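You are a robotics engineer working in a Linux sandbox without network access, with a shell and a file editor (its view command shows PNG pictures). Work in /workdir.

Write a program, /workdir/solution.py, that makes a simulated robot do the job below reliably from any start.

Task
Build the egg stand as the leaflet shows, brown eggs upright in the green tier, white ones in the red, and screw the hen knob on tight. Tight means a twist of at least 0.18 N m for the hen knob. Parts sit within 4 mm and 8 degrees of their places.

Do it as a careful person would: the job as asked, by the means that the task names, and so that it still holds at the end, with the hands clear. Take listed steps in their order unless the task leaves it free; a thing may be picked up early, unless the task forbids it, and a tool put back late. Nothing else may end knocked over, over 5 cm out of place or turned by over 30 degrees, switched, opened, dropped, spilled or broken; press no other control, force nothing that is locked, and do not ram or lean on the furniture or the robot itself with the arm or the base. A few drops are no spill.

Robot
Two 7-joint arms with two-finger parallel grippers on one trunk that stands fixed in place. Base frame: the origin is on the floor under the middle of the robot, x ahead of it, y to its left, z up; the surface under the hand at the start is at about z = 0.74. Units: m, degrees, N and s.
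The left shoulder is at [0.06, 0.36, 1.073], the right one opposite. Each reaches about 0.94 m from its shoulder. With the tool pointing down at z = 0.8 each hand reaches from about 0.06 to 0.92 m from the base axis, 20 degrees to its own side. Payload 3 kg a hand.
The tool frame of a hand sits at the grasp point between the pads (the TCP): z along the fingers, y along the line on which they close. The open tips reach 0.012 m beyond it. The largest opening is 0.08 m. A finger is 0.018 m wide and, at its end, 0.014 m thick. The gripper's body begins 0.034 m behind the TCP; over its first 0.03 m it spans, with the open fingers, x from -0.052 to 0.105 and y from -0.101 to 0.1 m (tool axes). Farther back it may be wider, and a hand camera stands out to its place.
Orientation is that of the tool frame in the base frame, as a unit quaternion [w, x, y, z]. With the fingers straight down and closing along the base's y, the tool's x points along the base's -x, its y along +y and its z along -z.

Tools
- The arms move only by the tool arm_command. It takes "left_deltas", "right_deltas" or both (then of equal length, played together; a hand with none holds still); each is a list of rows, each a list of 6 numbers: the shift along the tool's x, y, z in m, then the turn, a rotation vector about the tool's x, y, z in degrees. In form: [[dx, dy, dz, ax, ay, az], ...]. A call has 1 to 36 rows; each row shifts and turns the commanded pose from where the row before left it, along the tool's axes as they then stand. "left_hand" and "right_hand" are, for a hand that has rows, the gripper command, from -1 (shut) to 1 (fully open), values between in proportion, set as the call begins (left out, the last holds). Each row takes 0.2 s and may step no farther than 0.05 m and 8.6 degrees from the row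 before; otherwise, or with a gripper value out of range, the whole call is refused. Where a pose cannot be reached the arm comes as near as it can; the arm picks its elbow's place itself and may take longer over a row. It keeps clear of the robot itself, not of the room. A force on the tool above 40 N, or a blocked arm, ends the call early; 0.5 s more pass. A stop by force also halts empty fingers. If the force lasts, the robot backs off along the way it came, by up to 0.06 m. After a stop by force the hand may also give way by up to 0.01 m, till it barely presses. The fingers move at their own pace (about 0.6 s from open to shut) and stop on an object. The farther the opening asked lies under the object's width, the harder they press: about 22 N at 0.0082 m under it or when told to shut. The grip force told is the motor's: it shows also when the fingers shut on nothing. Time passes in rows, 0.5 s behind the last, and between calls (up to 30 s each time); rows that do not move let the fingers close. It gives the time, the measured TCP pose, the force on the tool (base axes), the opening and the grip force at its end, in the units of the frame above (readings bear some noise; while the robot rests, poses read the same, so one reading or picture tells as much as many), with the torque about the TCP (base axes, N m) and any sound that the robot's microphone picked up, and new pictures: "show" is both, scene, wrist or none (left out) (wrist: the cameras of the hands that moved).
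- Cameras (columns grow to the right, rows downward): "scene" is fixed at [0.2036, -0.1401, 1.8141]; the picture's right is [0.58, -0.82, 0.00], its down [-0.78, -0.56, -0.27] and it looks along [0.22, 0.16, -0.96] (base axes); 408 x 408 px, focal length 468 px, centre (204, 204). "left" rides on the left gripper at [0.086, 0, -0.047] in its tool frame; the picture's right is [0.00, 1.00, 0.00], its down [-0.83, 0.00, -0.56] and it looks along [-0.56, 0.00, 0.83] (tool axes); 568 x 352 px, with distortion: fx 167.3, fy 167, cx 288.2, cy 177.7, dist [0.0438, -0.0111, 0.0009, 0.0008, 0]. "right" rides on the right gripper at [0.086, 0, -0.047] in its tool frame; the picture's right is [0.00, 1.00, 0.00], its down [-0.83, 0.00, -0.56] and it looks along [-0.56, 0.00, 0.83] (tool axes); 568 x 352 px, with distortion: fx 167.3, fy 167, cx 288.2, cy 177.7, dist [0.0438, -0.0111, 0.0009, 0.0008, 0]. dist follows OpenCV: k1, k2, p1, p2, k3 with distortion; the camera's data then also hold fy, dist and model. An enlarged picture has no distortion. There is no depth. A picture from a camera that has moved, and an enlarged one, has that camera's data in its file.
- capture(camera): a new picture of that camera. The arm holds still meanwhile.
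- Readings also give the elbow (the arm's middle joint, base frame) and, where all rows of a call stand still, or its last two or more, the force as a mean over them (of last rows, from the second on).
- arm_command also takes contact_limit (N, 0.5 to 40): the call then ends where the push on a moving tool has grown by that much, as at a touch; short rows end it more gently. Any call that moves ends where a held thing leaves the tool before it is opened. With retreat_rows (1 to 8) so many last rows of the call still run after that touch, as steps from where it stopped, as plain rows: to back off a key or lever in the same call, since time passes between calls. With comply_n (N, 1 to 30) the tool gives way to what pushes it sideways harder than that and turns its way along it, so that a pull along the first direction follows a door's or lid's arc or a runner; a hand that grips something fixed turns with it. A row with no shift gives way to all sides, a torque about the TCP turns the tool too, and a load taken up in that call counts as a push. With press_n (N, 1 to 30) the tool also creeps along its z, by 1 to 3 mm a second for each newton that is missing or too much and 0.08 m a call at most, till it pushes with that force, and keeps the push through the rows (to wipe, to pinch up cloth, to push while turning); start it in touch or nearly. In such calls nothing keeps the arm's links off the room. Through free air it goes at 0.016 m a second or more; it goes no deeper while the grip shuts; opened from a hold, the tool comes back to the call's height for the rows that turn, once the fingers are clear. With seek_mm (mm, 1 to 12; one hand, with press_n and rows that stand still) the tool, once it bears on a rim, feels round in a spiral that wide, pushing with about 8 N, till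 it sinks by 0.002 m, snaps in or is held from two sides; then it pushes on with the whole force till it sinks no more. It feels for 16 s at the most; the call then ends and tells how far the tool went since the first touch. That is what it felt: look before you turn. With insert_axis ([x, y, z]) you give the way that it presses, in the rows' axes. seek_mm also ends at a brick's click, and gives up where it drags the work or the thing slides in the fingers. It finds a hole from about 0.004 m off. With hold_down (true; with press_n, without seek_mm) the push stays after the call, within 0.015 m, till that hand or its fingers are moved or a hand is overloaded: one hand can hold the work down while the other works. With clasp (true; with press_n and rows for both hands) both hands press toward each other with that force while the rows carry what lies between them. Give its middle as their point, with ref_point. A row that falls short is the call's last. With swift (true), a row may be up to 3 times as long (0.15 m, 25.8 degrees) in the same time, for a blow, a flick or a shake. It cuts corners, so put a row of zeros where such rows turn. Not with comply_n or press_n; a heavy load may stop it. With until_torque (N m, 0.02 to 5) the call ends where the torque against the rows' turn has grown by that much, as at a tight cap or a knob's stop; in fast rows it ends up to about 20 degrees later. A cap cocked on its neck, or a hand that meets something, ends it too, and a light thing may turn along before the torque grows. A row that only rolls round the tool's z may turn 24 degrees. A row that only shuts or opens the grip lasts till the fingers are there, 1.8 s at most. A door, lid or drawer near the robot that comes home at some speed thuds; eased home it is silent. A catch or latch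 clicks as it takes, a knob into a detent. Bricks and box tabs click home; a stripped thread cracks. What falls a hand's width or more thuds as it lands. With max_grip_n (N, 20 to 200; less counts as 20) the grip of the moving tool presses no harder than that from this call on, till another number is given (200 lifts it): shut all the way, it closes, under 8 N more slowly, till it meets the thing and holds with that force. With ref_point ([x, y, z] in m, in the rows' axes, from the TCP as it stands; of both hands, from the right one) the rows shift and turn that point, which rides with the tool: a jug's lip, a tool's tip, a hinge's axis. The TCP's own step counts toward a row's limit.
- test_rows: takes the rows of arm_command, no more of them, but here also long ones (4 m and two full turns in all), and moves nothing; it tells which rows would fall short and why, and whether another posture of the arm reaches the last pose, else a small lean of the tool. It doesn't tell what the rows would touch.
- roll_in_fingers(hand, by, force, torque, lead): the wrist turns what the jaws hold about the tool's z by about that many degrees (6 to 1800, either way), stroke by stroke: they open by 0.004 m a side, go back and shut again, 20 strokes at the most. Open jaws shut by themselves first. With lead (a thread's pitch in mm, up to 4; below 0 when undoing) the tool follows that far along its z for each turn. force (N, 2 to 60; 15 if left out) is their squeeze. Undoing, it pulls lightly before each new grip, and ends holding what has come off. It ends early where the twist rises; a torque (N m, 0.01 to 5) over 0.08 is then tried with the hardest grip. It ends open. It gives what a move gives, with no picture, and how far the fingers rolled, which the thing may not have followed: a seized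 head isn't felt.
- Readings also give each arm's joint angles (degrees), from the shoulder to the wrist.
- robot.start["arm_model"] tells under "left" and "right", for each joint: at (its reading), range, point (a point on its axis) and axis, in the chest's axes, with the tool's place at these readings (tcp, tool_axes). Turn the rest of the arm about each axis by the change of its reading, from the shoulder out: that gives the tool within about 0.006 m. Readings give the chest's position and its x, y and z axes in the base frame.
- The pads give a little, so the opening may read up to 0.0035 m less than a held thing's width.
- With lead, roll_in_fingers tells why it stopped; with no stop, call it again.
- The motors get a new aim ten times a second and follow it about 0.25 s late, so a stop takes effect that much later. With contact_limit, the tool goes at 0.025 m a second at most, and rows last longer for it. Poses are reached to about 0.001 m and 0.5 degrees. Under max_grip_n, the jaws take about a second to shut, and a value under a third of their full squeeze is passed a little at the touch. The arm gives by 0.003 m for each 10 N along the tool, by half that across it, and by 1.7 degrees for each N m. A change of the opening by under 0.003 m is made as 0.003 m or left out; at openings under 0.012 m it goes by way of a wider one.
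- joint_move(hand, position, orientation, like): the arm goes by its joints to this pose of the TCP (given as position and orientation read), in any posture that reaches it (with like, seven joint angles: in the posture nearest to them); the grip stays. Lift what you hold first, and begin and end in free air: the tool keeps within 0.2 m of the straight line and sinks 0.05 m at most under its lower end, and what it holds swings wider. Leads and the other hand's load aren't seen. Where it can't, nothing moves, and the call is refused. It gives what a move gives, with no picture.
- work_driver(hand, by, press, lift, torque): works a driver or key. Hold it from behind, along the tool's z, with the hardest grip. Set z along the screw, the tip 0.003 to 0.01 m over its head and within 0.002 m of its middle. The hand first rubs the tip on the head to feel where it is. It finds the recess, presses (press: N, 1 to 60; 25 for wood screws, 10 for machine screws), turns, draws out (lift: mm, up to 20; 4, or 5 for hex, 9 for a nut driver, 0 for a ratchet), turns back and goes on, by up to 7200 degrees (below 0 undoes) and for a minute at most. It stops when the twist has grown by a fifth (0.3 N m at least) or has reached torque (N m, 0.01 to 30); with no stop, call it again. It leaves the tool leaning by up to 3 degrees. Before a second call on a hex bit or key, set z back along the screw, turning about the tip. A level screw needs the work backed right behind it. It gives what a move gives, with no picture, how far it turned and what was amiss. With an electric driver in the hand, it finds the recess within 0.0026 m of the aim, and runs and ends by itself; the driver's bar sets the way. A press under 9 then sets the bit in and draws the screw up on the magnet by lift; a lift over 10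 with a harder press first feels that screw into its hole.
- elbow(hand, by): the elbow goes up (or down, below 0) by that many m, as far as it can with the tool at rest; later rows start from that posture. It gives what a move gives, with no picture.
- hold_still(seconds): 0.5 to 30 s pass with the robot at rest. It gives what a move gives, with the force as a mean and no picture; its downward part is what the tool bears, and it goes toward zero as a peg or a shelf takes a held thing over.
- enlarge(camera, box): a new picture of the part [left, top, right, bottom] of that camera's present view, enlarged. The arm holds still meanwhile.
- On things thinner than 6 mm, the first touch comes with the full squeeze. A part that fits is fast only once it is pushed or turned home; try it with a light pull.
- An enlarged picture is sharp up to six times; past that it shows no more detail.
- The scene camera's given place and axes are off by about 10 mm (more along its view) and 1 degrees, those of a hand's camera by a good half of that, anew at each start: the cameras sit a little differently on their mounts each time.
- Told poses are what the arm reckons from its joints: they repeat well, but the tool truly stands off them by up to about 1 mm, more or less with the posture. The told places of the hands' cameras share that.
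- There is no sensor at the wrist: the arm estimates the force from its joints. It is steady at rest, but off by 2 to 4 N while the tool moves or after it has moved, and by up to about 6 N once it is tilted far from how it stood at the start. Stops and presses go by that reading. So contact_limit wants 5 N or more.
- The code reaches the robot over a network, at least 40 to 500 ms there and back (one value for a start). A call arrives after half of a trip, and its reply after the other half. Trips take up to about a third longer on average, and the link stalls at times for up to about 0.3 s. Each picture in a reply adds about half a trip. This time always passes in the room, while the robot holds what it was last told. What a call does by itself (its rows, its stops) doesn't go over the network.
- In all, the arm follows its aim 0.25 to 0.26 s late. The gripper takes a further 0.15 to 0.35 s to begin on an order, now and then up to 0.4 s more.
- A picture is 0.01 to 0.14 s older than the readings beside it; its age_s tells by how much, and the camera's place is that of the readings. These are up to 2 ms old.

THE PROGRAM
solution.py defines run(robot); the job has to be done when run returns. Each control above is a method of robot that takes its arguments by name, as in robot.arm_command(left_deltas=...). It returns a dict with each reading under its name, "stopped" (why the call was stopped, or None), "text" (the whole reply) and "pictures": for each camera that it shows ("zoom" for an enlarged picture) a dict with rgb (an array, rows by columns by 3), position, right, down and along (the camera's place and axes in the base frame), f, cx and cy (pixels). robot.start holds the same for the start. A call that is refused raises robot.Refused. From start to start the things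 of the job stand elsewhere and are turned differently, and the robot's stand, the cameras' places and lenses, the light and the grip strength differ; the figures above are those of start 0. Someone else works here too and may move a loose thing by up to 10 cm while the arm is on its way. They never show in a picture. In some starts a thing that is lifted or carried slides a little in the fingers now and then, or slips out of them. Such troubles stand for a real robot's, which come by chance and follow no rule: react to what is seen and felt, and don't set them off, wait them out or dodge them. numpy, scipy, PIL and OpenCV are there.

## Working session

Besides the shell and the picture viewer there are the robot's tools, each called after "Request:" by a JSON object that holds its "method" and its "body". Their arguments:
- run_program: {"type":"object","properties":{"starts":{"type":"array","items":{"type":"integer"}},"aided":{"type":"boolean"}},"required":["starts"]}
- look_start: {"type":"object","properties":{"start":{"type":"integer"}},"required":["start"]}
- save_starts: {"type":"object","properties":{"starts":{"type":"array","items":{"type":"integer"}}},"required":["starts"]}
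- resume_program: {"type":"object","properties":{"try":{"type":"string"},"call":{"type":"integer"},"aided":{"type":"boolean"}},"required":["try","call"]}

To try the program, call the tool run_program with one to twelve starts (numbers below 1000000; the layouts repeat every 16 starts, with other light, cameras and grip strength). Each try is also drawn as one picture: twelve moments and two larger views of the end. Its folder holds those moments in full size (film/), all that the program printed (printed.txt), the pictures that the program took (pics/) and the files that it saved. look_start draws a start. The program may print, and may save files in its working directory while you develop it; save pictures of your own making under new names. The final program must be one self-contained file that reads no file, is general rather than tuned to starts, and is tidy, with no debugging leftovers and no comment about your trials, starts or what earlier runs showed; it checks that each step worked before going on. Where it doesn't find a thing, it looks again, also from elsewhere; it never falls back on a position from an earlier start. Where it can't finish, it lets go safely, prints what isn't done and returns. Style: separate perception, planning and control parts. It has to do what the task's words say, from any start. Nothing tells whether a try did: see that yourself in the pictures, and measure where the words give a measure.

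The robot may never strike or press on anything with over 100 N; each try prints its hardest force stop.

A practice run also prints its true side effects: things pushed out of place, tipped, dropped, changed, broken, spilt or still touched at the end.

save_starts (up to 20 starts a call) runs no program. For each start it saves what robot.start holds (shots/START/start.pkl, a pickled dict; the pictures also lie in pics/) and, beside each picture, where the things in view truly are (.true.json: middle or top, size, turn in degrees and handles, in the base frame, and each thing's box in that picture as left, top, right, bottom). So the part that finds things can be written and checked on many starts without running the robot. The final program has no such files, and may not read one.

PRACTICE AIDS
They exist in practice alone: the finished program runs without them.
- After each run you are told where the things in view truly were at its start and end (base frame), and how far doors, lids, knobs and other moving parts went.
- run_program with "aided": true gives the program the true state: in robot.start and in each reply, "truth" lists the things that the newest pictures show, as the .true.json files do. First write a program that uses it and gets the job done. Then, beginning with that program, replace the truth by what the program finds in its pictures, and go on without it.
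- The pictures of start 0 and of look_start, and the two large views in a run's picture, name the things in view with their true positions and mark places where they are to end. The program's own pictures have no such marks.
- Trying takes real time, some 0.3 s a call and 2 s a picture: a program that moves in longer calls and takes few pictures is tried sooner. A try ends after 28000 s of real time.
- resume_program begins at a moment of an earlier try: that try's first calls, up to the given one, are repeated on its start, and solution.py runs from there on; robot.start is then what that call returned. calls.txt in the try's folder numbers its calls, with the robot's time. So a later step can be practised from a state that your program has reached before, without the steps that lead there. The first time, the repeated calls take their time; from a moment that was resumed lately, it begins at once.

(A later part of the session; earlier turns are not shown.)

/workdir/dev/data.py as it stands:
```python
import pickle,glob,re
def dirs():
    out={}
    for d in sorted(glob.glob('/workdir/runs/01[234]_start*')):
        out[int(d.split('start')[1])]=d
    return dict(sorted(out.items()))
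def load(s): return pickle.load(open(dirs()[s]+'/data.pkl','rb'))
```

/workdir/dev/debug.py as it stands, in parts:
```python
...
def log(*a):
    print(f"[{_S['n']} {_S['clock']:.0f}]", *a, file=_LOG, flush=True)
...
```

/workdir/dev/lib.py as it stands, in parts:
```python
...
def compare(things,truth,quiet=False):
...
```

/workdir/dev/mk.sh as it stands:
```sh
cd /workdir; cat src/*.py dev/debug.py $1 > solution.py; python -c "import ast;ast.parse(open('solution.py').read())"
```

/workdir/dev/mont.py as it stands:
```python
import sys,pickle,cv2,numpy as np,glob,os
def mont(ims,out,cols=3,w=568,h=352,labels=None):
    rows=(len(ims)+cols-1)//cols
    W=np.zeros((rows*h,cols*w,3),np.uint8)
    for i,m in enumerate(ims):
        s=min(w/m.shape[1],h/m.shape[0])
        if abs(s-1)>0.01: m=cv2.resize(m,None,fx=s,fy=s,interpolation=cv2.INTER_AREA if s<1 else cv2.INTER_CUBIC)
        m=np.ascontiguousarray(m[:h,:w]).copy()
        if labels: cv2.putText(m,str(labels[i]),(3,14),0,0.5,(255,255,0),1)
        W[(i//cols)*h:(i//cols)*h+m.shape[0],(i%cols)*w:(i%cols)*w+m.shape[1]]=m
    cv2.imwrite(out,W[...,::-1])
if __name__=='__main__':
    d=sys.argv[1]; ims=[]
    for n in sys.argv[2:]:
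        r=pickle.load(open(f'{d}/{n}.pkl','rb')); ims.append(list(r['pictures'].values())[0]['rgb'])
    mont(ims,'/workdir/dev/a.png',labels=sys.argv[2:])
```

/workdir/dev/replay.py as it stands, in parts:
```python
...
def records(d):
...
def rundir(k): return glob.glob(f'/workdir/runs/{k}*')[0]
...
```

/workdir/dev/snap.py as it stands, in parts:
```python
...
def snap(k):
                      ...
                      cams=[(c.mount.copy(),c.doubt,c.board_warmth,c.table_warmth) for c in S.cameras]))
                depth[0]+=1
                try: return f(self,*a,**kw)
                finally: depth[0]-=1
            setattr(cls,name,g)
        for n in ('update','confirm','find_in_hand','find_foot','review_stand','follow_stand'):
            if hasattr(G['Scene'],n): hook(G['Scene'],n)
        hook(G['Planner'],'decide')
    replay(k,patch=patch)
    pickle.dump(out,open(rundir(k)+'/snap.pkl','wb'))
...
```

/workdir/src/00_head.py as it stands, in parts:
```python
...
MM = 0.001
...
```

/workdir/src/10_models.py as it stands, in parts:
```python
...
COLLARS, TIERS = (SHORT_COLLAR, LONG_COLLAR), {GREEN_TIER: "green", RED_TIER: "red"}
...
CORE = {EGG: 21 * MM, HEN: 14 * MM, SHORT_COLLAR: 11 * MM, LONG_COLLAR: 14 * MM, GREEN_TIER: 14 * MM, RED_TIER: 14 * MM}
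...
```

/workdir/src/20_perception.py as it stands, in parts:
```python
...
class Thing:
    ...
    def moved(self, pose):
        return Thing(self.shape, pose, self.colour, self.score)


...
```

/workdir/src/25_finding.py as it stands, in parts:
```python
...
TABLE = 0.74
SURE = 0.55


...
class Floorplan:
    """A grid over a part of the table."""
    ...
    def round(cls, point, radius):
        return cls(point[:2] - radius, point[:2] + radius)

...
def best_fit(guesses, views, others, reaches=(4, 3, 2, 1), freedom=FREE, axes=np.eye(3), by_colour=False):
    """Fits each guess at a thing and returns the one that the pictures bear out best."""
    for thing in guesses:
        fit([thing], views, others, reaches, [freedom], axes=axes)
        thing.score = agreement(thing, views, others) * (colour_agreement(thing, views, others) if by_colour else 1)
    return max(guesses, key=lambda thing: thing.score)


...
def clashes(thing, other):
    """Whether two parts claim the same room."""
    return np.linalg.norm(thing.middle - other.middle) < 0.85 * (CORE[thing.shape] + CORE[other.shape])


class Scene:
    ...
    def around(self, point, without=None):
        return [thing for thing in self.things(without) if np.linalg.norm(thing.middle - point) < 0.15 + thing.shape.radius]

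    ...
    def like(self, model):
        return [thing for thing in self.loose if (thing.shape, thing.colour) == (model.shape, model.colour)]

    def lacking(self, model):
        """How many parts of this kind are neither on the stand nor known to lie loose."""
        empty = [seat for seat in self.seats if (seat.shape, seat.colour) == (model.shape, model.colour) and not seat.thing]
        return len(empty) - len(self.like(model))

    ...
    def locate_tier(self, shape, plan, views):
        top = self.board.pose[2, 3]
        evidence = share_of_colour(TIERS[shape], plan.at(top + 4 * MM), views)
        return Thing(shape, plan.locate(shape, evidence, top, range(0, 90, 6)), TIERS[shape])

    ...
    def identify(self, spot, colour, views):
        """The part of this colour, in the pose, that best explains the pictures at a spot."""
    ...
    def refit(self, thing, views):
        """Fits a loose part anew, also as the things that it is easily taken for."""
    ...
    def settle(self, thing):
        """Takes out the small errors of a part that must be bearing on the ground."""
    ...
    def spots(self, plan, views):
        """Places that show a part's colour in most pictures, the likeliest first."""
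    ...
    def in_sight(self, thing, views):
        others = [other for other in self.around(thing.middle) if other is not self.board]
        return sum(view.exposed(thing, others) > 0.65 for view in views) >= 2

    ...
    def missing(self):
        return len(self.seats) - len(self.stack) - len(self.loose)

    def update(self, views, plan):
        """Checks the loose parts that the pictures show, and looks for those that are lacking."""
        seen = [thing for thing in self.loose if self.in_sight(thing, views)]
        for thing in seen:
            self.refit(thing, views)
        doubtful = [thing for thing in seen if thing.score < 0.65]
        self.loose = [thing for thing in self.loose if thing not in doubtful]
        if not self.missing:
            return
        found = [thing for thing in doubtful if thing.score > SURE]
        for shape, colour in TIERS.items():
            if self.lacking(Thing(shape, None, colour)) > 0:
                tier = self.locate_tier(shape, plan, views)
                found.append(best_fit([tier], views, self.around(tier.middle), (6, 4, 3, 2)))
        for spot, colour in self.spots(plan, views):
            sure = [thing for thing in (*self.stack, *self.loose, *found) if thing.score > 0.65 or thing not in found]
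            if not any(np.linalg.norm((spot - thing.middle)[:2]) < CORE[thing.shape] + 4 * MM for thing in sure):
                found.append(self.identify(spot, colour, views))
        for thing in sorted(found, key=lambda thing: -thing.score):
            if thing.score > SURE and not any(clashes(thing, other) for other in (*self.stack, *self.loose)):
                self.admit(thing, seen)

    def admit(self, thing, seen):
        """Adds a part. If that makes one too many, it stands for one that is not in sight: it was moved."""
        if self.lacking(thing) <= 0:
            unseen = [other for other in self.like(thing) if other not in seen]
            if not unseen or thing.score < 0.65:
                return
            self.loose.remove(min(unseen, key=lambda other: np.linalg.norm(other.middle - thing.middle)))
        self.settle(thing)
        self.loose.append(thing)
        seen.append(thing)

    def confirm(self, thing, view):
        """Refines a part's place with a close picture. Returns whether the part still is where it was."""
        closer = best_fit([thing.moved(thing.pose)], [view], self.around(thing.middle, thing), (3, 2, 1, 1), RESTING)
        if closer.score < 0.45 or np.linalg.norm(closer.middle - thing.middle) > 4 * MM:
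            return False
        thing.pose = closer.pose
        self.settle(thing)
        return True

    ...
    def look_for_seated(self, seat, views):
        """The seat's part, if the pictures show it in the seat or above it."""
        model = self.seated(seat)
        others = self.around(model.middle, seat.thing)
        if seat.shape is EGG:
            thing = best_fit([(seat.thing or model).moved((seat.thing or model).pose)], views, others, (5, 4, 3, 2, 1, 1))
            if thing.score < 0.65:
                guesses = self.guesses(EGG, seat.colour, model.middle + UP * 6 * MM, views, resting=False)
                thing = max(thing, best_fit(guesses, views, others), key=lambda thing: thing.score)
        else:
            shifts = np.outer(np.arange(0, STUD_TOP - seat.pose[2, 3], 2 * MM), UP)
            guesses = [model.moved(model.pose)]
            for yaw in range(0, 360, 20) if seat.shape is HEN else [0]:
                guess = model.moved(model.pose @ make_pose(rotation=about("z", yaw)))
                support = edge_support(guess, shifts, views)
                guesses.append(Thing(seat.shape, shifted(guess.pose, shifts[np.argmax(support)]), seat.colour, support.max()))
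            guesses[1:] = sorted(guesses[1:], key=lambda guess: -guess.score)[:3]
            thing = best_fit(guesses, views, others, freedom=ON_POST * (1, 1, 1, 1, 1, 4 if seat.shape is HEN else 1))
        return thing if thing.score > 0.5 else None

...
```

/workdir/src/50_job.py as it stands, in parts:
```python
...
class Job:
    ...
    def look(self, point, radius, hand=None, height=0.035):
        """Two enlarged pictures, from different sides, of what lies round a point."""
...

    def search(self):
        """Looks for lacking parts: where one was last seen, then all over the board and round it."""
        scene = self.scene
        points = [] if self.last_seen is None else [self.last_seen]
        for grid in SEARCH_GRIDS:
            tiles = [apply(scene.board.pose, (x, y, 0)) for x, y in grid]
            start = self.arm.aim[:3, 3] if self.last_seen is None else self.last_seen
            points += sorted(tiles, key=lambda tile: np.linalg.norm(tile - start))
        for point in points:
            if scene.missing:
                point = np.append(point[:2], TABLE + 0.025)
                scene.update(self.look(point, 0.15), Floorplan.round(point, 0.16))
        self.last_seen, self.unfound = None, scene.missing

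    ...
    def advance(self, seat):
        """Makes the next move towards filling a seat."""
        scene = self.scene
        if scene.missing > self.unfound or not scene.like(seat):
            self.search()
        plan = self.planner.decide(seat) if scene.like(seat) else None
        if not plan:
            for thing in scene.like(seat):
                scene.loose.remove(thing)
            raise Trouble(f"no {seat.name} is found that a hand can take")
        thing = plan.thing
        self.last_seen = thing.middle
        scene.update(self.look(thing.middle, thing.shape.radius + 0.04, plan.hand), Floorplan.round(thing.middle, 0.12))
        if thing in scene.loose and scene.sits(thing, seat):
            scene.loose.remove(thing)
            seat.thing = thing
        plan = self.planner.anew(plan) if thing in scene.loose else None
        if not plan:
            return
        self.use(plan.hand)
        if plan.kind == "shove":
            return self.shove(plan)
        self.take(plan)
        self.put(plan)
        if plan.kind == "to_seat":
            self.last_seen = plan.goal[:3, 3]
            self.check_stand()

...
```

Request:
{"method": "run_program", "body": {"starts": [32,35,36,39,42,45,46,44], "aided": true}}

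```text
start 32: the program ran to its end; ended at 136 s after 65 calls; force stops 0; side effects: none; picture: runs/016_start32/film.png
truly, at the start (base frame, m): egg stand foot middle [0.561, 0.136, 0.827], turned -111.0 degrees; short collar middle [0.35, 0.291, 0.758], turned 30.0 degrees; large egg tier middle [0.54, 0.4, 0.761], turned -45.0 degrees; breakfast egg middle [0.432, 0.13, 0.777], turned -3.0 degrees; breakfast egg middle [0.344, -0.182, 0.777], turned 35.0 degrees; breakfast egg middle [0.505, -0.115, 0.781], turned -90.0 degrees; breakfast egg middle [0.674, -0.102, 0.768], turned 100.0 degrees; long collar middle [0.53, 0.26, 0.769], turned -90.0 degrees; small egg tier middle [0.385, 0.4, 0.761], turned -90.0 degrees; breakfast egg middle [0.365, -0.115, 0.781], turned -90.0 degrees; breakfast egg middle [0.435, -0.078, 0.781], turned -90.0 degrees; breakfast egg middle [0.622, 0.0, 0.777], turned 116.0 degrees; breakfast egg middle [0.575, -0.153, 0.781], turned -90.0 degrees; short collar middle [0.311, 0.02, 0.758], turned 175.0 degrees; hen knob middle [0.393, 0.022, 0.762], turned 180.0 degrees; egg stand leaflet middle [0.801, 0.197, 0.873], turned -92.0 degrees
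truly, at the end (base frame, m): egg stand foot middle [0.561, 0.136, 0.827], turned -111.0 degrees; short collar middle [0.35, 0.291, 0.758], turned 30.0 degrees; large egg tier middle [0.54, 0.4, 0.761], turned -45.0 degrees; breakfast egg middle [0.432, 0.13, 0.777], turned -3.0 degrees; breakfast egg middle [0.344, -0.182, 0.777], turned 35.0 degrees; breakfast egg middle [0.505, -0.115, 0.781], turned -90.0 degrees; breakfast egg middle [0.674, -0.102, 0.768], turned 100.0 degrees; long collar middle [0.53, 0.26, 0.769], turned -90.0 degrees; small egg tier middle [0.385, 0.4, 0.761], turned -90.0 degrees; breakfast egg middle [0.365, -0.115, 0.781], turned -90.0 degrees; breakfast egg middle [0.435, -0.078, 0.781], turned -90.0 degrees; breakfast egg middle [0.622, 0.0, 0.777], turned 116.0 degrees; breakfast egg middle [0.575, -0.153, 0.781], turned -90.0 degrees; short collar middle [0.311, 0.02, 0.758], turned 175.0 degrees; hen knob middle [0.393, 0.022, 0.762], turned 180.0 degrees; egg stand parts board middle [0.47, 0.16, 0.751], turned -90.0 degrees
calls 65 clock 136 real 224 cpu 57

start 35: the program ran to its end; ended at 132 s after 56 calls; force stops 0; side effects: none; picture: runs/016_start35/film.png
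truly, at the start (base frame, m): egg stand foot middle [0.651, 0.182, 0.827], turned -5.0 degrees; short collar middle [0.448, 0.171, 0.755], turned 121.0 degrees; large egg tier middle [0.689, 0.504, 0.761], turned -45.0 degrees; breakfast egg middle [0.511, 0.066, 0.781], turned -90.0 degrees; breakfast egg middle [0.475, -0.093, 0.777], turned 164.0 degrees; breakfast egg middle [0.65, -0.01, 0.781], turned -90.0 degrees; breakfast egg middle [0.721, 0.027, 0.781], turned -90.0 degrees; long collar middle [0.803, 0.322, 0.754], turned 87.0 degrees; small egg tier middle [0.534, 0.506, 0.761], turned -90.0 degrees; breakfast egg middle [0.51, -0.009, 0.781], turned -90.0 degrees; breakfast egg middle [0.633, 0.312, 0.777], turned 19.0 degrees; breakfast egg middle [0.765, 0.172, 0.777], turned 99.0 degrees; breakfast egg middle [0.8, -0.043, 0.768], turned 176.0 degrees; short collar middle [0.559, 0.282, 0.758], turned -4.0 degrees; hen knob middle [0.523, 0.156, 0.762], turned -165.0 degrees; egg stand parts board middle [0.617, 0.265, 0.751], turned -90.0 degrees
truly, at the end (base frame, m): egg stand foot middle [0.651, 0.182, 0.827], turned -5.0 degrees; short collar middle [0.448, 0.171, 0.755], turned 121.0 degrees; large egg tier middle [0.689, 0.504, 0.761], turned -45.0 degrees; breakfast egg middle [0.511, 0.066, 0.781], turned -90.0 degrees; breakfast egg middle [0.475, -0.093, 0.777], turned 164.0 degrees; breakfast egg middle [0.65, -0.01, 0.781], turned -90.0 degrees; breakfast egg middle [0.721, 0.027, 0.781], turned -90.0 degrees; long collar middle [0.803, 0.322, 0.754], turned 87.0 degrees; small egg tier middle [0.534, 0.506, 0.761], turned -90.0 degrees; breakfast egg middle [0.51, -0.009, 0.781], turned -90.0 degrees; breakfast egg middle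 [0.633, 0.312, 0.777], turned 19.0 degrees; breakfast egg middle [0.765, 0.172, 0.777], turned 99.0 degrees; breakfast egg middle [0.8, -0.043, 0.768], turned 176.0 degrees; short collar middle [0.559, 0.282, 0.758], turned -4.0 degrees; hen knob middle [0.523, 0.156, 0.762], turned -165.0 degrees; egg stand leaflet middle [0.951, 0.257, 0.873], turned -97.0 degrees
calls 56 clock 131 real 198 cpu 43

start 36: the program ran to its end; ended at 148 s after 70 calls; force stops 0; side effects: none; picture: runs/016_start36/film.png
truly, at the start (base frame, m): egg stand foot middle [0.482, 0.145, 0.827], turned 138.0 degrees; short collar middle [0.301, 0.298, 0.754], turned -74.0 degrees; large egg tier middle [0.54, 0.4, 0.761], turned -45.0 degrees; breakfast egg middle [0.365, -0.04, 0.781], turned -90.0 degrees; breakfast egg middle [0.435, -0.153, 0.781], turned -90.0 degrees; breakfast egg middle [0.343, 0.047, 0.777], turned 10.0 degrees; breakfast egg middle [0.692, -0.059, 0.76], turned -103.0 degrees; long collar middle [0.664, -0.004, 0.754], turned -84.0 degrees; small egg tier middle [0.385, 0.4, 0.761], turned -90.0 degrees; breakfast egg middle [0.365, -0.115, 0.781], turned -90.0 degrees; breakfast egg middle [0.435, -0.078, 0.781], turned -90.0 degrees; breakfast egg middle [0.616, 0.059, 0.777], turned 4.0 degrees; breakfast egg middle [0.65, -0.159, 0.768], turned 91.0 degrees; short collar middle [0.329, 0.22, 0.758], turned 85.0 degrees; hen knob middle [0.442, -0.023, 0.762], turned -110.0 degrees; egg stand leaflet middle [0.796, 0.183, 0.873], turned -89.0 degrees
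truly, at the end (base frame, m): egg stand foot middle [0.482, 0.145, 0.827], turned 138.0 degrees; short collar middle [0.301, 0.298, 0.754], turned -74.0 degrees; large egg tier middle [0.54, 0.4, 0.761], turned -45.0 degrees; breakfast egg middle [0.365, -0.04, 0.781], turned -90.0 degrees; breakfast egg middle [0.435, -0.153, 0.781], turned -90.0 degrees; breakfast egg middle [0.343, 0.047, 0.777], turned 10.0 degrees; breakfast egg middle [0.692, -0.059, 0.76], turned -103.0 degrees; long collar middle [0.664, -0.004, 0.754], turned -84.0 degrees; small egg tier middle [0.385, 0.4, 0.761], turned -90.0 degrees; breakfast egg middle [0.365, -0.115, 0.781], turned -90.0 degrees; breakfast egg middle [0.435, -0.078, 0.781], turned -90.0 degrees; breakfast egg middle [0.616, 0.059, 0.777], turned 4.0 degrees; breakfast egg middle [0.65, -0.159, 0.768], turned 91.0 degrees; short collar middle [0.329, 0.22, 0.758], turned 85.0 degrees; hen knob middle [0.442, -0.023, 0.762], turned -110.0 degrees; teal t-shirt middle [0.659, -0.389, 0.775], its own corners (two of the hem, then the upper outer ends) [[0.683, -0.449, 0.741], [0.636, -0.399, 0.741], [0.669, -0.283, 0.741], [0.698, -0.365, 0.741]], the middle of its top edge [0.68, -0.373, 0.817], 17% lying open
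calls 70 clock 148 real 230 cpu 56

start 39: the program ran to its end; ended at 137 s after 55 calls; force stops 0; side effects: none; picture: runs/016_start39/film.png
truly, at the start (base frame, m): egg stand foot middle [0.631, 0.185, 0.827], turned -19.0 degrees; short collar middle [0.412, 0.239, 0.758], turned 89.0 degrees; large egg tier middle [0.64, 0.45, 0.761], turned -45.0 degrees; breakfast egg middle [0.509, 0.083, 0.777], turned 89.0 degrees; breakfast egg middle [0.535, -0.103, 0.781], turned -90.0 degrees; breakfast egg middle [0.605, -0.065, 0.781], turned -90.0 degrees; breakfast egg middle [0.675, -0.028, 0.781], turned -90.0 degrees; long collar middle [0.762, 0.113, 0.763], turned -89.0 degrees; small egg tier middle [0.485, 0.45, 0.761], turned -90.0 degrees; breakfast egg middle [0.424, -0.154, 0.777], turned -60.0 degrees; breakfast egg middle [0.535, -0.028, 0.781], turned -90.0 degrees; breakfast egg middle [0.675, 0.045, 0.777], turned 38.0 degrees; breakfast egg middle [0.773, -0.043, 0.768], turned -30.0 degrees; short collar middle [0.587, 0.296, 0.758], turned -92.0 degrees; hen knob middle [0.48, 0.15, 0.762], turned 26.0 degrees; teal t-shirt middle [0.759, -0.339, 0.775], its own corners (two of the hem, then the upper outer ends) [[0.783, -0.399, 0.741], [0.736, -0.349, 0.741], [0.77, -0.233, 0.741], [0.798, -0.315, 0.741]], the middle of its top edge [0.78, -0.323, 0.817], 17% lying open
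truly, at the end (base frame, m): egg stand foot middle [0.631, 0.185, 0.827], turned -19.0 degrees; short collar middle [0.412, 0.239, 0.758], turned 89.0 degrees; large egg tier middle [0.64, 0.45, 0.761], turned -45.0 degrees; breakfast egg middle [0.509, 0.083, 0.777], turned 89.0 degrees; breakfast egg middle [0.535, -0.103, 0.781], turned -90.0 degrees; breakfast egg middle [0.605, -0.065, 0.781], turned -90.0 degrees; breakfast egg middle [0.675, -0.028, 0.781], turned -90.0 degrees; long collar middle [0.762, 0.113, 0.763], turned -89.0 degrees; small egg tier middle [0.485, 0.45, 0.761], turned -90.0 degrees; breakfast egg middle [0.424, -0.154, 0.777], turned -60.0 degrees; breakfast egg middle [0.535, -0.028, 0.781], turned -90.0 degrees; breakfast egg middle [0.675, 0.045, 0.777], turned 38.0 degrees; breakfast egg middle [0.773, -0.043, 0.768], turned -30.0 degrees; short collar middle [0.587, 0.296, 0.758], turned -92.0 degrees; hen knob middle [0.48, 0.15, 0.762], turned 26.0 degrees; egg stand parts board middle [0.57, 0.21, 0.751], turned -90.0 degrees
calls 55 clock 137 real 237 cpu 66

start 42: the program ran to its end; ended at 136 s after 61 calls; force stops 0; side effects: none; picture: runs/016_start42/film.png
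truly, at the start (base frame, m): egg stand foot middle [0.587, 0.137, 0.827], turned -108.0 degrees; short collar middle [0.418, 0.197, 0.758], turned -58.0 degrees; large egg tier middle [0.64, 0.45, 0.761], turned -45.0 degrees; breakfast egg middle [0.465, 0.01, 0.781], turned -90.0 degrees; breakfast egg middle [0.434, -0.147, 0.777], turned -80.0 degrees; breakfast egg middle [0.605, -0.065, 0.781], turned -90.0 degrees; breakfast egg middle [0.768, -0.085, 0.768], turned -9.0 degrees; long collar middle [0.721, 0.265, 0.769], turned 45.0 degrees; small egg tier middle [0.485, 0.45, 0.761], turned -90.0 degrees; breakfast egg middle [0.465, -0.065, 0.781], turned -90.0 degrees; breakfast egg middle [0.535, -0.027, 0.781], turned -90.0 degrees; breakfast egg middle [0.605, 0.01, 0.781], turned -90.0 degrees; breakfast egg middle [0.675, -0.102, 0.781], turned -90.0 degrees; short collar middle [0.419, 0.256, 0.758], turned -42.0 degrees; hen knob middle [0.452, 0.082, 0.762], turned -85.0 degrees; egg stand parts board middle [0.57, 0.21, 0.751], turned -90.0 degrees
truly, at the end (base frame, m): egg stand foot middle [0.587, 0.137, 0.827], turned -108.0 degrees; short collar middle [0.418, 0.197, 0.758], turned -58.0 degrees; large egg tier middle [0.64, 0.45, 0.761], turned -45.0 degrees; breakfast egg middle [0.465, 0.01, 0.781], turned -90.0 degrees; breakfast egg middle [0.434, -0.147, 0.777], turned -80.0 degrees; breakfast egg middle [0.605, -0.065, 0.781], turned -90.0 degrees; breakfast egg middle [0.768, -0.085, 0.768], turned -9.0 degrees; long collar middle [0.721, 0.265, 0.769], turned 45.0 degrees; small egg tier middle [0.485, 0.45, 0.761], turned -90.0 degrees; breakfast egg middle [0.465, -0.065, 0.781], turned -90.0 degrees; breakfast egg middle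 [0.535, -0.027, 0.781], turned -90.0 degrees; breakfast egg middle [0.605, 0.01, 0.781], turned -90.0 degrees; breakfast egg middle [0.675, -0.102, 0.781], turned -90.0 degrees; short collar middle [0.419, 0.256, 0.758], turned -42.0 degrees; hen knob middle [0.452, 0.082, 0.762], turned -85.0 degrees; egg stand parts board middle [0.57, 0.21, 0.751], turned -90.0 degrees
calls 61 clock 135 real 198 cpu 42

start 45: the program ran to its end; ended at 132 s after 60 calls; force stops 0; side effects: none; picture: runs/016_start45/film.png
truly, at the start (base frame, m): egg stand foot middle [0.66, 0.24, 0.827], turned -90.0 degrees; short collar middle [0.488, 0.359, 0.758], turned 6.0 degrees; large egg tier middle [0.69, 0.5, 0.761], turned -45.0 degrees; breakfast egg middle [0.515, 0.06, 0.781], turned -90.0 degrees; breakfast egg middle [0.585, -0.052, 0.781], turned -90.0 degrees; breakfast egg middle [0.655, -0.015, 0.781], turned -90.0 degrees; breakfast egg middle [0.725, 0.023, 0.781], turned -90.0 degrees; long collar middle [0.759, 0.34, 0.769], turned -17.0 degrees; small egg tier middle [0.535, 0.5, 0.761], turned -90.0 degrees; breakfast egg middle [0.478, 0.143, 0.777], turned -5.0 degrees; breakfast egg middle [0.585, 0.023, 0.781], turned -90.0 degrees; breakfast egg middle [0.58, 0.124, 0.777], turned -126.0 degrees; breakfast egg middle [0.801, 0.006, 0.768], turned -82.0 degrees; short collar middle [0.493, 0.203, 0.758], turned -84.0 degrees; hen knob middle [0.79, 0.141, 0.758], turned -17.0 degrees; egg stand parts board middle [0.62, 0.26, 0.751], turned -90.0 degrees
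truly, at the end (base frame, m): egg stand foot middle [0.66, 0.24, 0.827], turned -90.0 degrees; short collar middle [0.488, 0.359, 0.758], turned 6.0 degrees; large egg tier middle [0.69, 0.5, 0.761], turned -45.0 degrees; breakfast egg middle [0.515, 0.06, 0.781], turned -90.0 degrees; breakfast egg middle [0.585, -0.052, 0.781], turned -90.0 degrees; breakfast egg middle [0.655, -0.015, 0.781], turned -90.0 degrees; breakfast egg middle [0.725, 0.023, 0.781], turned -90.0 degrees; long collar middle [0.759, 0.34, 0.769], turned -17.0 degrees; small egg tier middle [0.535, 0.5, 0.761], turned -90.0 degrees; breakfast egg middle [0.478, 0.143, 0.777], turned -5.0 degrees; breakfast egg middle [0.585, 0.023, 0.781], turned -90.0 degrees; breakfast egg middle [0.58, 0.124, 0.777], turned -126.0 degrees; breakfast egg middle [0.801, 0.006, 0.768], turned -82.0 degrees; short collar middle [0.493, 0.203, 0.758], turned -84.0 degrees; hen knob middle [0.79, 0.141, 0.758], turned -17.0 degrees; egg stand parts board middle [0.62, 0.26, 0.751], turned -90.0 degrees
calls 60 clock 131 real 208 cpu 44

start 46: the program ran to its end; ended at 121 s after 58 calls; force stops 0; side effects: none; picture: runs/016_start46/film.png
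truly, at the start (base frame, m): egg stand foot middle [0.56, 0.09, 0.827], turned -90.0 degrees; short collar middle [0.353, 0.084, 0.755], turned 125.0 degrees; large egg tier middle [0.608, 0.392, 0.761], turned -89.0 degrees; breakfast egg middle [0.666, -0.004, 0.777], turned 134.0 degrees; breakfast egg middle [0.485, -0.203, 0.781], turned -90.0 degrees; breakfast egg middle [0.555, -0.165, 0.781], turned -90.0 degrees; breakfast egg middle [0.625, -0.128, 0.781], turned -90.0 degrees; long collar middle [0.588, 0.226, 0.769], turned -70.0 degrees; small egg tier middle [0.435, 0.35, 0.761], turned -90.0 degrees; breakfast egg middle [0.4, -0.247, 0.777], turned -14.0 degrees; breakfast egg middle [0.485, -0.128, 0.781], turned -90.0 degrees; breakfast egg middle [0.428, -0.004, 0.777], turned -178.0 degrees; breakfast egg middle [0.708, -0.204, 0.768], turned -57.0 degrees; short collar middle [0.37, 0.223, 0.758], turned 76.0 degrees; hen knob middle [0.521, -0.011, 0.762], turned 10.0 degrees; egg stand leaflet middle [0.849, 0.17, 0.873], turned -84.0 degrees
truly, at the end (base frame, m): egg stand foot middle [0.56, 0.09, 0.827], turned -90.0 degrees; short collar middle [0.353, 0.084, 0.755], turned 125.0 degrees; large egg tier middle [0.608, 0.392, 0.761], turned -89.0 degrees; breakfast egg middle [0.666, -0.004, 0.777], turned 134.0 degrees; breakfast egg middle [0.485, -0.203, 0.781], turned -90.0 degrees; breakfast egg middle [0.555, -0.165, 0.781], turned -90.0 degrees; breakfast egg middle [0.625, -0.128, 0.781], turned -90.0 degrees; long collar middle [0.588, 0.226, 0.769], turned -70.0 degrees; small egg tier middle [0.435, 0.35, 0.761], turned -90.0 degrees; breakfast egg middle [0.4, -0.247, 0.777], turned -14.0 degrees; breakfast egg middle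 [0.485, -0.128, 0.781], turned -90.0 degrees; breakfast egg middle [0.428, -0.004, 0.777], turned -178.0 degrees; breakfast egg middle [0.708, -0.204, 0.768], turned -57.0 degrees; short collar middle [0.37, 0.223, 0.758], turned 76.0 degrees; hen knob middle [0.521, -0.011, 0.762], turned 10.0 degrees; teal t-shirt middle [0.709, -0.439, 0.775], its own corners (two of the hem, then the upper outer ends) [[0.733, -0.499, 0.741], [0.686, -0.449, 0.741], [0.719, -0.333, 0.741], [0.748, -0.415, 0.741]], the middle of its top edge [0.73, -0.423, 0.817], 17% lying open
calls 58 clock 120 real 211 cpu 51

start 44: the program ran to its end; ended at 133 s after 51 calls; force stops 0; side effects: none; picture: runs/016_start44/film.png
truly, at the start (base frame, m): egg stand foot middle [0.56, 0.29, 0.827], turned -90.0 degrees; short collar middle [0.354, 0.396, 0.756], turned 77.0 degrees; large egg tier middle [0.59, 0.55, 0.761], turned -45.0 degrees; breakfast egg middle [0.669, 0.266, 0.777], turned 40.0 degrees; breakfast egg middle [0.392, -0.048, 0.777], turned -81.0 degrees; breakfast egg middle [0.555, 0.035, 0.781], turned -90.0 degrees; breakfast egg middle [0.625, 0.073, 0.781], turned -90.0 degrees; long collar middle [0.58, 0.41, 0.769], turned -90.0 degrees; small egg tier middle [0.435, 0.55, 0.761], turned -90.0 degrees; breakfast egg middle [0.415, 0.035, 0.781], turned -90.0 degrees; breakfast egg middle [0.485, 0.073, 0.781], turned -90.0 degrees; breakfast egg middle [0.451, 0.188, 0.777], turned 32.0 degrees; breakfast egg middle [0.717, 0.001, 0.768], turned 97.0 degrees; short collar middle [0.398, 0.457, 0.758], turned 11.0 degrees; hen knob middle [0.667, 0.2, 0.762], turned -169.0 degrees; egg stand parts board middle [0.52, 0.31, 0.751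], turned -90.0 degrees
truly, at the end (base frame, m): egg stand foot middle [0.56, 0.29, 0.827], turned -90.0 degrees; short collar middle [0.354, 0.396, 0.756], turned 77.0 degrees; large egg tier middle [0.59, 0.55, 0.761], turned -45.0 degrees; breakfast egg middle [0.669, 0.266, 0.777], turned 40.0 degrees; breakfast egg middle [0.392, -0.048, 0.777], turned -81.0 degrees; breakfast egg middle [0.555, 0.035, 0.781], turned -90.0 degrees; breakfast egg middle [0.625, 0.073, 0.781], turned -90.0 degrees; long collar middle [0.58, 0.41, 0.769], turned -90.0 degrees; small egg tier middle [0.435, 0.55, 0.761], turned -90.0 degrees; breakfast egg middle [0.415, 0.035, 0.781], turned -90.0 degrees; breakfast egg middle [0.485, 0.073, 0.781], turned -90.0 degrees; breakfast egg middle [0.451, 0.188, 0.777], turned 32.0 degrees; breakfast egg middle [0.717, 0.001, 0.768], turned 97.0 degrees; short collar middle [0.398, 0.457, 0.758], turned 11.0 degrees; hen knob middle [0.667, 0.2, 0.762], turned -169.0 degrees; egg stand parts board middle [0.52, 0.31, 0.751], turned -90.0 degrees
calls 51 clock 132 real 231 cpu 60
```

```bash
cd /workdir/dev; cat > ev_search.py <<'EOF'
import sys; sys.path.insert(0,'/workdir/dev')
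import replay as RP, numpy as np, io, contextlib
import lib
def truth_of(k):
    T=[]
    for name,kw,r in RP.records(RP.rundir(k)):
        for t in (r.get('truth') or []) if isinstance(r,dict) else []:
            if 'centre' in t and not any(t['name']==u['name'] and np.linalg.norm(np.array(t['centre'])-u['centre'])<0.005 for u in T): T.append({**t,'centre':np.array(t['centre'])})
    return T
if __name__=='__main__':
  for k in sys.argv[1:]:
    import snap
    with contextlib.redirect_stdout(io.StringIO()): G=snap.snap(k)
    S=G['JOB'].scene; names={id(v):n for n,v in G.items() if isinstance(v,G['Shape'])}
    th=[lib.Thing(getattr(lib,names[id(t.shape)]),t.pose,t.colour,t.score) for t in S.loose+[S.foot]]
    print(k,G['_S']['n'],open(RP.rundir(k)+'/log.txt').read().split('surveyed')[1].split('\n')[0].split('ERR')[1][:40],lib.compare(th,truth_of(k),True),flush=True)
EOF
sed -i 's/^    replay(k,patch=patch)/    G=replay(k,patch=patch)/; s/^    pickle.dump(out,open(rundir(k)+.\/snap.pkl.,.wb.))/&\n    return G/' snap.py
export OMP_NUM_THREADS=1; (python ev_search.py 016_start32 016_start35 016_start36 016_start39 > o1.txt 2>&1 & python ev_search.py 016_start42 016_start44 016_start45 016_start46 > o2.txt 2>&1; wait); cat o1.txt o2.txt
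```

```text
Traceback (most recent call last):
  File "/workdir/dev/ev_search.py", line 13, in <module>
    with contextlib.redirect_stdout(io.StringIO()): G=snap.snap(k)
                                                      ~~~~~~~~~^^^
  File "/workdir/dev/snap.py", line 38, in snap
    G=replay(k,patch=patch)
  File "/workdir/dev/replay.py", line 42, in replay
    try: G['run'](Fake(d, stop))
                  ~~~~^^^^^^^^^
  File "/workdir/dev/replay.py", line 22, in __init__
    self.it = records(d); self.start = next(self.it)[2]; self.n = 0; self.stop = stop
                                       ~~~~^^^^^^^^^
  File "/workdir/dev/replay.py", line 4, in records
    f = open(d + '/calls.pkl', 'rb')
FileNotFoundError: [Errno 2] No such file or directory: '/workdir/runs/016_start32/calls.pkl'
Traceback (most recent call last):
  File "/workdir/dev/ev_search.py", line 13, in <module>
    with contextlib.redirect_stdout(io.StringIO()): G=snap.snap(k)
                                                      ~~~~~~~~~^^^
  File "/workdir/dev/snap.py", line 38, in snap
    G=replay(k,patch=patch)
  File "/workdir/dev/replay.py", line 42, in replay
    try: G['run'](Fake(d, stop))
                  ~~~~^^^^^^^^^
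  File "/workdir/dev/replay.py", line 22, in __init__
    self.it = records(d); self.start = next(self.it)[2]; self.n = 0; self.stop = stop
                                       ~~~~^^^^^^^^^
  File "/workdir/dev/replay.py", line 4, in records
    f = open(d + '/calls.pkl', 'rb')
FileNotFoundError: [Errno 2] No such file or directory: '/workdir/runs/016_start42/calls.pkl'
```

```bash
cd /workdir; ls -la runs/016_start32 runs/012_start0 | grep -v "^total"; grep -h surveyed runs/016*/log.txt | cut -c1-130;  grep -h missing runs/016*/log.txt | cut -c1-170
```

```text
runs/012_start0:
drwxr-xr-x  4 agent agent     4096 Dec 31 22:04 .
drwxr-xr-x 37 agent agent     4096 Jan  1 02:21 ..
-rw-r--r--  1 agent agent     1420 Jan  1  1970 calls.txt
-rw-r--r--  1 agent agent 19753101 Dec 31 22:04 data.pkl
drwxr-xr-x  2 agent agent     4096 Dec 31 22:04 film
-rw-r--r--  1 agent agent  1445544 Jan  1  1970 film.png
drwxr-xr-x  2 agent agent     4096 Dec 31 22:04 pics
-rw-r--r--  1 agent agent     3410 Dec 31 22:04 printed.txt
-rw-r--r--  1 agent agent    12791 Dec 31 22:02 solution.py

runs/016_start32:
drwxr-xr-x  4 agent agent    4096 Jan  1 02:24 .
drwxr-xr-x 37 agent agent    4096 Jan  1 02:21 ..
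-rw-r--r--  1 agent agent    1294 Jan  1  1970 calls.txt
drwxr-xr-x  2 agent agent    4096 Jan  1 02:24 film
-rw-r--r--  1 agent agent 1350132 Jan  1  1970 film.png
-rw-r--r--  1 agent agent     354 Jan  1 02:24 log.txt
drwxr-xr-x  2 agent agent    4096 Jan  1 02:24 pics
-rw-r--r--  1 agent agent      35 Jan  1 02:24 printed.txt
-rw-r--r--  1 agent agent  104867 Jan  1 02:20 solution.py
[35 51] surveyed foot: [561 136 828] t0.0 s0.00 ERR[0.1 0.3 0.7] tt0 dyaw0.9 yaw-20.1 cpu4
[35 60] surveyed foot: [650 181 826] t0.0 s0.00 ERR[-0.8 -0.5 -0.7] tt0 dyaw1.0 yaw-4.0 cpu4
[35 52] surveyed foot: [482 145 828] t0.0 s0.00 ERR[0.3 0.  0.5] tt0 dyaw-0.9 yaw-42.9 cpu4
[35 56] surveyed foot: [631 184 827] t0.0 s0.00 ERR[ 0.2 -0.7  0.2] tt0 dyaw0.7 yaw-18.3 cpu4
[35 57] surveyed foot: [587 137 828] t0.0 s0.00 ERR[-0.1 -0.   0.8] tt0 dyaw0.5 yaw-17.5 cpu4
[35 64] surveyed foot: [560 290 828] t0.0 s0.00 ERR[-0.1  0.4  1.1] tt0 dyaw2.6 yaw2.6 cpu4
[35 53] surveyed foot: [660 240 826] t0.0 s0.00 ERR[-0.4 -0.2 -0.6] tt0 dyaw1.5 yaw1.5 cpu4
[34 51] surveyed foot: [560  90 828] t0.0 s0.00 ERR[ 0.4 -0.3  0.6] tt0 dyaw0.2 yaw0.2 cpu4
[65 136] missing 0 ['short_collar:b 0.62', 'egg:w 0.56', 'hen:w 0.56']
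[56 131] missing 0 ['green_tier:g 0.00', 'red_tier:r 0.00', 'short_collar:b 0.66', 'egg:w 0.68']
[70 148] missing 0 ['green_tier:g 0.67', 'egg:w 0.70']
[55 137] missing 0 ['red_tier:r 0.00', 'short_collar:b 0.62']
[61 135] missing 0 ['green_tier:g 0.00', 'egg:w 0.64']
[51 132] missing 0 ['green_tier:g 0.00', 'red_tier:r 0.00', 'short_collar:b 0.59', 'egg:w 0.56', 'egg:w 0.64', 'short_collar:b 0.60', 'egg:b 0.59']
[60 131] missing 0 ['green_tier:g 0.00', 'hen:w 0.67']
[58 120] missing 0 ['green_tier:g 0.00', 'egg:w 0.57', 'egg:b 0.62']
```

```bash
cd /workdir; sed -i 's/calls\.pkl/rec.pkl/' dev/debug.py dev/replay.py; python - <<'EOF'
def rep(a,b,n=1):
    global s
    assert s.count(a)>=1,a
    s=s.replace(a,b)
p='src/25_finding.py'; s=open(p).read()
rep("SURE = 0.55\n","LIKELY, SURE = 0.55, 0.65  # Scores from which a part is kept in mind, and from which it is believed.\n")
rep('''        return len(self.seats) - len(self.stack) - len(self.loose)
''','''        return len(self.seats) - len(self.stack) - sum(thing.score > SURE for thing in self.loose)
''')
old=s[s.index('    def update(self'):s.index('    def confirm(')]
rep(old,'''    def update(self, views, plan):
        """Checks the loose parts that the pictures show, and looks for those that are missing."""
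        seen = [thing for thing in self.loose if self.in_sight(thing, views)]
        for thing in seen:
            self.refit(thing, views)
        if not self.missing:
            return
        doubtful = [thing for thing in seen if thing.score < SURE]
        self.loose = [thing for thing in self.loose if thing not in doubtful]
        found = list(doubtful)
        for shape, colour in TIERS.items():
            if self.lacking(Thing(shape, None, colour)) > 0:
                tier = self.locate_tier(shape, plan, views)
                found.append(best_fit([tier], views, self.around(tier.middle), (6, 4, 3, 2)))
        for spot, colour in self.spots(plan, views):
            sure = [*self.stack, *(thing for thing in (*self.loose, *found) if thing.score > SURE)]
            if not any(np.linalg.norm((spot - thing.middle)[:2]) < CORE[thing.shape] + 4 * MM for thing in sure):
                found.append(self.identify(spot, colour, views))
        for thing in sorted(found, key=lambda thing: -thing.score):
            if thing.score > LIKELY:
                self.admit(thing, seen)

    def admit(self, thing, seen):
        """Adds a part in place of less likely ones. One too many stands for one that is not in sight: it was moved."""
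        rivals = [other for other in (*self.stack, *self.loose) if clashes(thing, other)]
        if any(other in self.stack or other.score > thing.score for other in rivals):
            return
        self.loose = [other for other in self.loose if other not in rivals]
        if self.lacking(thing) <= 0:
            weaker = [other for other in self.like(thing) if other.score < min(SURE, thing.score)]
            unseen = [other for other in self.like(thing) if other not in seen and thing.score > SURE]
            if not weaker and not unseen:
                return
            self.loose.remove(min(weaker, key=lambda other: other.score) if weaker else
                              min(unseen, key=lambda other: np.linalg.norm(other.middle - thing.middle)))
        self.settle(thing)
        self.loose.append(thing)
        seen.append(thing)

''')
rep("            if thing.score < 0.65:\n","            if thing.score < SURE:\n")
open(p,'w').write(s)
p='src/50_job.py'; s=open(p).read()
rep('''        for point in points:
            if scene.missing:
                point = np.append(point[:2], TABLE + 0.025)
                scene.update(self.look(point, 0.15), Floorplan.round(point, 0.16))
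''','''        inspected = []
        for point in points:
            if scene.missing:
                point = np.append(point[:2], TABLE + 0.025)
                scene.update(self.look(point, 0.15), Floorplan.round(point, 0.16))
            for thing in list(scene.loose):
                if thing.score < SURE and thing in scene.loose and np.linalg.norm(thing.middle - point) < 0.16:
                    if all(np.linalg.norm(thing.middle - place) > 0.01 for place in inspected):
                        inspected.append(thing.middle)
                        self.inspect(thing)
''')
rep('''    def search(self):''','''    def inspect(self, thing, hand=None):
        self.scene.update(self.look(thing.middle, thing.shape.radius + 0.04, hand), Floorplan.round(thing.middle, 0.12))

    def search(self):''')
rep('''        scene.update(self.look(thing.middle, thing.shape.radius + 0.04, plan.hand), Floorplan.round(thing.middle, 0.12))
''','''        self.inspect(thing, plan.hand)
''')
open(p,'w').write(s)
EOF
bash dev/mk.sh
```

```text
(no output)
```

Request:
{"method": "run_program", "body": {"starts": [34,48], "aided": true}}

```text
start 34: the program ran to its end; ended at 1549 s after 857 calls; force stops 1, the hardest at 40 N; side effects: none; picture: runs/017_start34/film.png
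truly, at the start (base frame, m): egg stand foot middle [0.56, 0.19, 0.827], turned -90.0 degrees; short collar middle [0.352, 0.181, 0.755], turned 12.0 degrees; large egg tier middle [0.59, 0.45, 0.761], turned -45.0 degrees; breakfast egg middle [0.461, 0.082, 0.777], turned 12.0 degrees; breakfast egg middle [0.485, -0.102, 0.781], turned -90.0 degrees; breakfast egg middle [0.37, 0.104, 0.777], turned 66.0 degrees; breakfast egg middle [0.718, -0.076, 0.768], turned -19.0 degrees; long collar middle [0.649, 0.285, 0.769], turned 78.0 degrees; small egg tier middle [0.435, 0.45, 0.761], turned -90.0 degrees; breakfast egg middle [0.393, -0.154, 0.777], turned 47.0 degrees; breakfast egg middle [0.485, -0.027, 0.781], turned -90.0 degrees; breakfast egg middle [0.644, 0.085, 0.777], turned -38.0 degrees; breakfast egg middle [0.625, -0.102, 0.781], turned -90.0 degrees; short collar middle [0.433, 0.322, 0.758], turned -4.0 degrees; hen knob middle [0.558, 0.01, 0.778], turned -124.0 degrees; egg stand parts board middle [0.52, 0.21, 0.751], turned -90.0 degrees
truly, at the end (base frame, m): egg stand foot middle [0.56, 0.19, 0.827], turned -90.0 degrees; short collar middle [0.352, 0.181, 0.755], turned 12.0 degrees; large egg tier middle [0.561, 0.19, 0.797], turned -90.0 degrees; breakfast egg middle [0.625, 0.19, 0.808], turned 60.0 degrees; breakfast egg middle [0.496, 0.19, 0.809], turned -154.0 degrees; breakfast egg middle [0.56, 0.126, 0.809], turned 82.0 degrees; breakfast egg middle [0.561, 0.254, 0.809], turned -170.0 degrees; long collar middle [0.561, 0.19, 0.829], turned 120.0 degrees; small egg tier middle [0.447, 0.478, 0.761], turned -93.0 degrees; breakfast egg middle [0.393, -0.154, 0.777], turned 47.0 degrees; breakfast egg middle [0.485,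 -0.027, 0.781], turned -90.0 degrees; breakfast egg middle [0.644, 0.085, 0.777], turned -38.0 degrees; breakfast egg middle [0.625, -0.102, 0.781], turned -90.0 degrees; short collar middle [0.56, 0.19, 0.776], turned -20.0 degrees; hen knob middle [0.558, 0.01, 0.778], turned -124.0 degrees
Trying again: the part is not where it was.
Trying again: the stand is not where it was.
Trying again: the stand is not where it was.
Trying again: the stand is not where it was.
Trying again: the stand is not where it was.
Trying again: the stand is not where it was.
Trying again: the stand is not where it was.
Trying again: the stand is not where it was.
Trying again: the stand is not where it was.
Trying again: the stand is not where it was.
Trying again: the stand is not where it was.
Trying again: the stand is not where it was.
Trying again: the stand is not where it was.
Trying again: the stand is not where it was.
Trying again: the stand is not where it was.
Trying again: the stand is not where it was.
Trying again: the stand is not where it was.
Trying again: the stand is not where it was.
Trying again: the stand is not where it was.
Trying again: the stand is not where it was.
Trying again: the stand is not where it was.
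Trying again: the stand is not where it was.
Trying again: the stand is not where it was.
Trying again: the stand is not where it was.
Trying again: the stand is not where it was.
Trying again: the stand is not where it was.
Not done: red tier, white egg, white egg, white egg, white egg, upper short collar, hen knob, tightening the hen knob
calls 857 clock 1549 real 1491 cpu 121

start 48: the program ran to its end; ended at 2125 s after 1100 calls; force stops 1, the hardest at 84 N; side effects: none; picture: runs/017_start48/film.png
truly, at the start (base frame, m): egg stand foot middle [0.561, 0.136, 0.827], turned -111.0 degrees; short collar middle [0.35, 0.291, 0.758], turned 30.0 degrees; large egg tier middle [0.54, 0.4, 0.761], turned -45.0 degrees; breakfast egg middle [0.432, 0.13, 0.777], turned -3.0 degrees; breakfast egg middle [0.344, -0.182, 0.777], turned 35.0 degrees; breakfast egg middle [0.505, -0.115, 0.781], turned -90.0 degrees; breakfast egg middle [0.674, -0.102, 0.768], turned 100.0 degrees; long collar middle [0.53, 0.26, 0.769], turned -90.0 degrees; small egg tier middle [0.385, 0.4, 0.761], turned -90.0 degrees; breakfast egg middle [0.365, -0.115, 0.781], turned -90.0 degrees; breakfast egg middle [0.435, -0.077, 0.781], turned -90.0 degrees; breakfast egg middle [0.622, 0.0, 0.777], turned 116.0 degrees; breakfast egg middle [0.575, -0.152, 0.781], turned -90.0 degrees; short collar middle [0.311, 0.02, 0.758], turned 175.0 degrees; hen knob middle [0.393, 0.022, 0.762], turned 180.0 degrees; egg stand parts board middle [0.47, 0.16, 0.751], turned -90.0 degrees
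truly, at the end (base frame, m): egg stand foot middle [0.567, 0.137, 0.827], turned -106.0 degrees; short collar middle [0.567, 0.138, 0.776], turned 15.0 degrees; large egg tier middle [0.567, 0.137, 0.797], turned -106.0 degrees; breakfast egg middle [0.629, 0.119, 0.808], turned -46.0 degrees; breakfast egg middle [0.55, 0.076, 0.809], turned 65.0 degrees; breakfast egg middle [0.506, 0.155, 0.809], turned 179.0 degrees; breakfast egg middle [0.585, 0.199, 0.809], turned 71.0 degrees; long collar middle [0.566, 0.138, 0.829], turned -93.0 degrees; small egg tier middle [0.567, 0.137, 0.861], turned 162.0 degrees; breakfast egg middle [0.592, 0.089, 0.873], turned -67.0 degrees; breakfast egg middle [0.519, 0.112, 0.872], turned -122.0 degrees; breakfast egg middle [0.615, 0.162, 0.872], turned 57.0 degrees; breakfast egg middle [0.542, 0.185, 0.873], turned -77.0 degrees; short collar middle [0.566, 0.137, 0.882], turned 128.0 degrees; hen knob middle [0.369, 0.093, 0.778], turned 148.0 degrees
Trying again: the left arm did not arrive: stopped (left hand): the force on the tool passed its limit at 84 N (the readings are from after the stop); the commanded pose is now the measured one.
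Trying again: the brown egg does not go down.
Trying again: the fingers did not shut on the part.
Trying again: the part is not where it was.
Trying again: no brown egg is found that a hand can take.
Trying again: the stand is not where it was.
Trying again: the stand is not where it was.
Trying again: the stand is not where it was.
Trying again: the stand is not where it was.
Trying again: the stand is not where it was.
Trying again: the stand is not where it was.
Trying again: the stand is not where it was.
Trying again: the stand is not where it was.
Trying again: the stand is not where it was.
Trying again: the stand is not where it was.
Trying again: the stand is not where it was.
Trying again: the stand is not where it was.
Trying again: the stand is not where it was.
Trying again: the stand is not where it was.
Trying again: the stand is not where it was.
Trying again: the stand is not where it was.
Trying again: the stand is not where it was.
Trying again: the stand is not where it was.
Trying again: the stand is not where it was.
Trying again: the stand is not where it was.
Trying again: the stand is not where it was.
Not done: hen knob, tightening the hen knob
calls 1100 clock 2125 real 2137 cpu 377
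```

```bash
cd /workdir; ls runs/017_start48 | tr '\n' ' '; grep -n -B7 -A6 "passed its limit" runs/017_start48/log.txt | cut -c1-190 | head -24; echo; grep -n "TROUBLE" runs/017_start48/log.txt | cut -c1-70 | head -8; echo; grep -B3 -A1 "passed its l\|force on the tool p" runs/017_start34/log.txt | cut -c1-200 | head; export OMP_NUM_THREADS=1; cd dev; (python snap.py 017_start48 > /dev/null 2>&1 &) ; (python snap.py 017_start34 >/dev/null 2>&1 &)
```

```text
calls.txt film film.png log.txt pics printed.txt solution.py 1-[35 54] find_foot foot: [561 136 827] t0.0 s0.00 ERR[ 0.2 -0.1  0.1] tt0 dyaw1.8 yaw-19.2
2-[35 54] find_foot foot: [561 136 827] t0.0 s0.00 ERR[0.1 0.1 0. ] tt0 dyaw0.3 yaw-20.7
3-[35 54] surveyed foot: [561 136 827] t0.0 s0.00 ERR[0.1 0.1 0. ] tt0 dyaw0.3 yaw-20.7 cpu4
4-[35 54] === ADVANCE lower short collar
5-[35 54] search
6-[87 189]       join l  [365.7 673.  961.8] w79.9 F[ 0.5 -1.1  0.4] Tz-0.06 STOP stopped (left hand): the force on the tool pa
7:[87 189] !!! TROUBLE the left arm did not arrive: stopped (left hand): the force on the tool passed its limit at 84 N (the readings are from after the stop); the commanded pose is now the 
8-[87 189] === RECOVER
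9-[91 196] stand True foot: [561 136 827] t0.0 s0.00 ERR[-0.3 -0.1  0. ] tt0 dyaw0.3
10-[91 196] === ADVANCE lower short collar
11-[91 196] search
12-[107 234] missing 0 []
13-[107 234] decide(3s) to_seat r c1.4 w29/45 L0>0 short_collar:b [350.4 291.5 757.9] t0 -> [560.7 135.9 861.2]

7:[87 189] !!! TROUBLE the left arm did not arrive: stopped (left hand
59:[187 378] !!! TROUBLE the brown egg does not go down
74:[211 430] !!! TROUBLE the fingers did not shut on the part
85:[230 462] !!! TROUBLE the part is not where it was
91:[235 470] !!! TROUBLE no brown egg is found that a hand can take
186:[406 853] !!! TROUBLE the stand is not where it was
206:[429 901] !!! TROUBLE the stand is not where it was
226:[452 951] !!! TROUBLE the stand is not where it was
```

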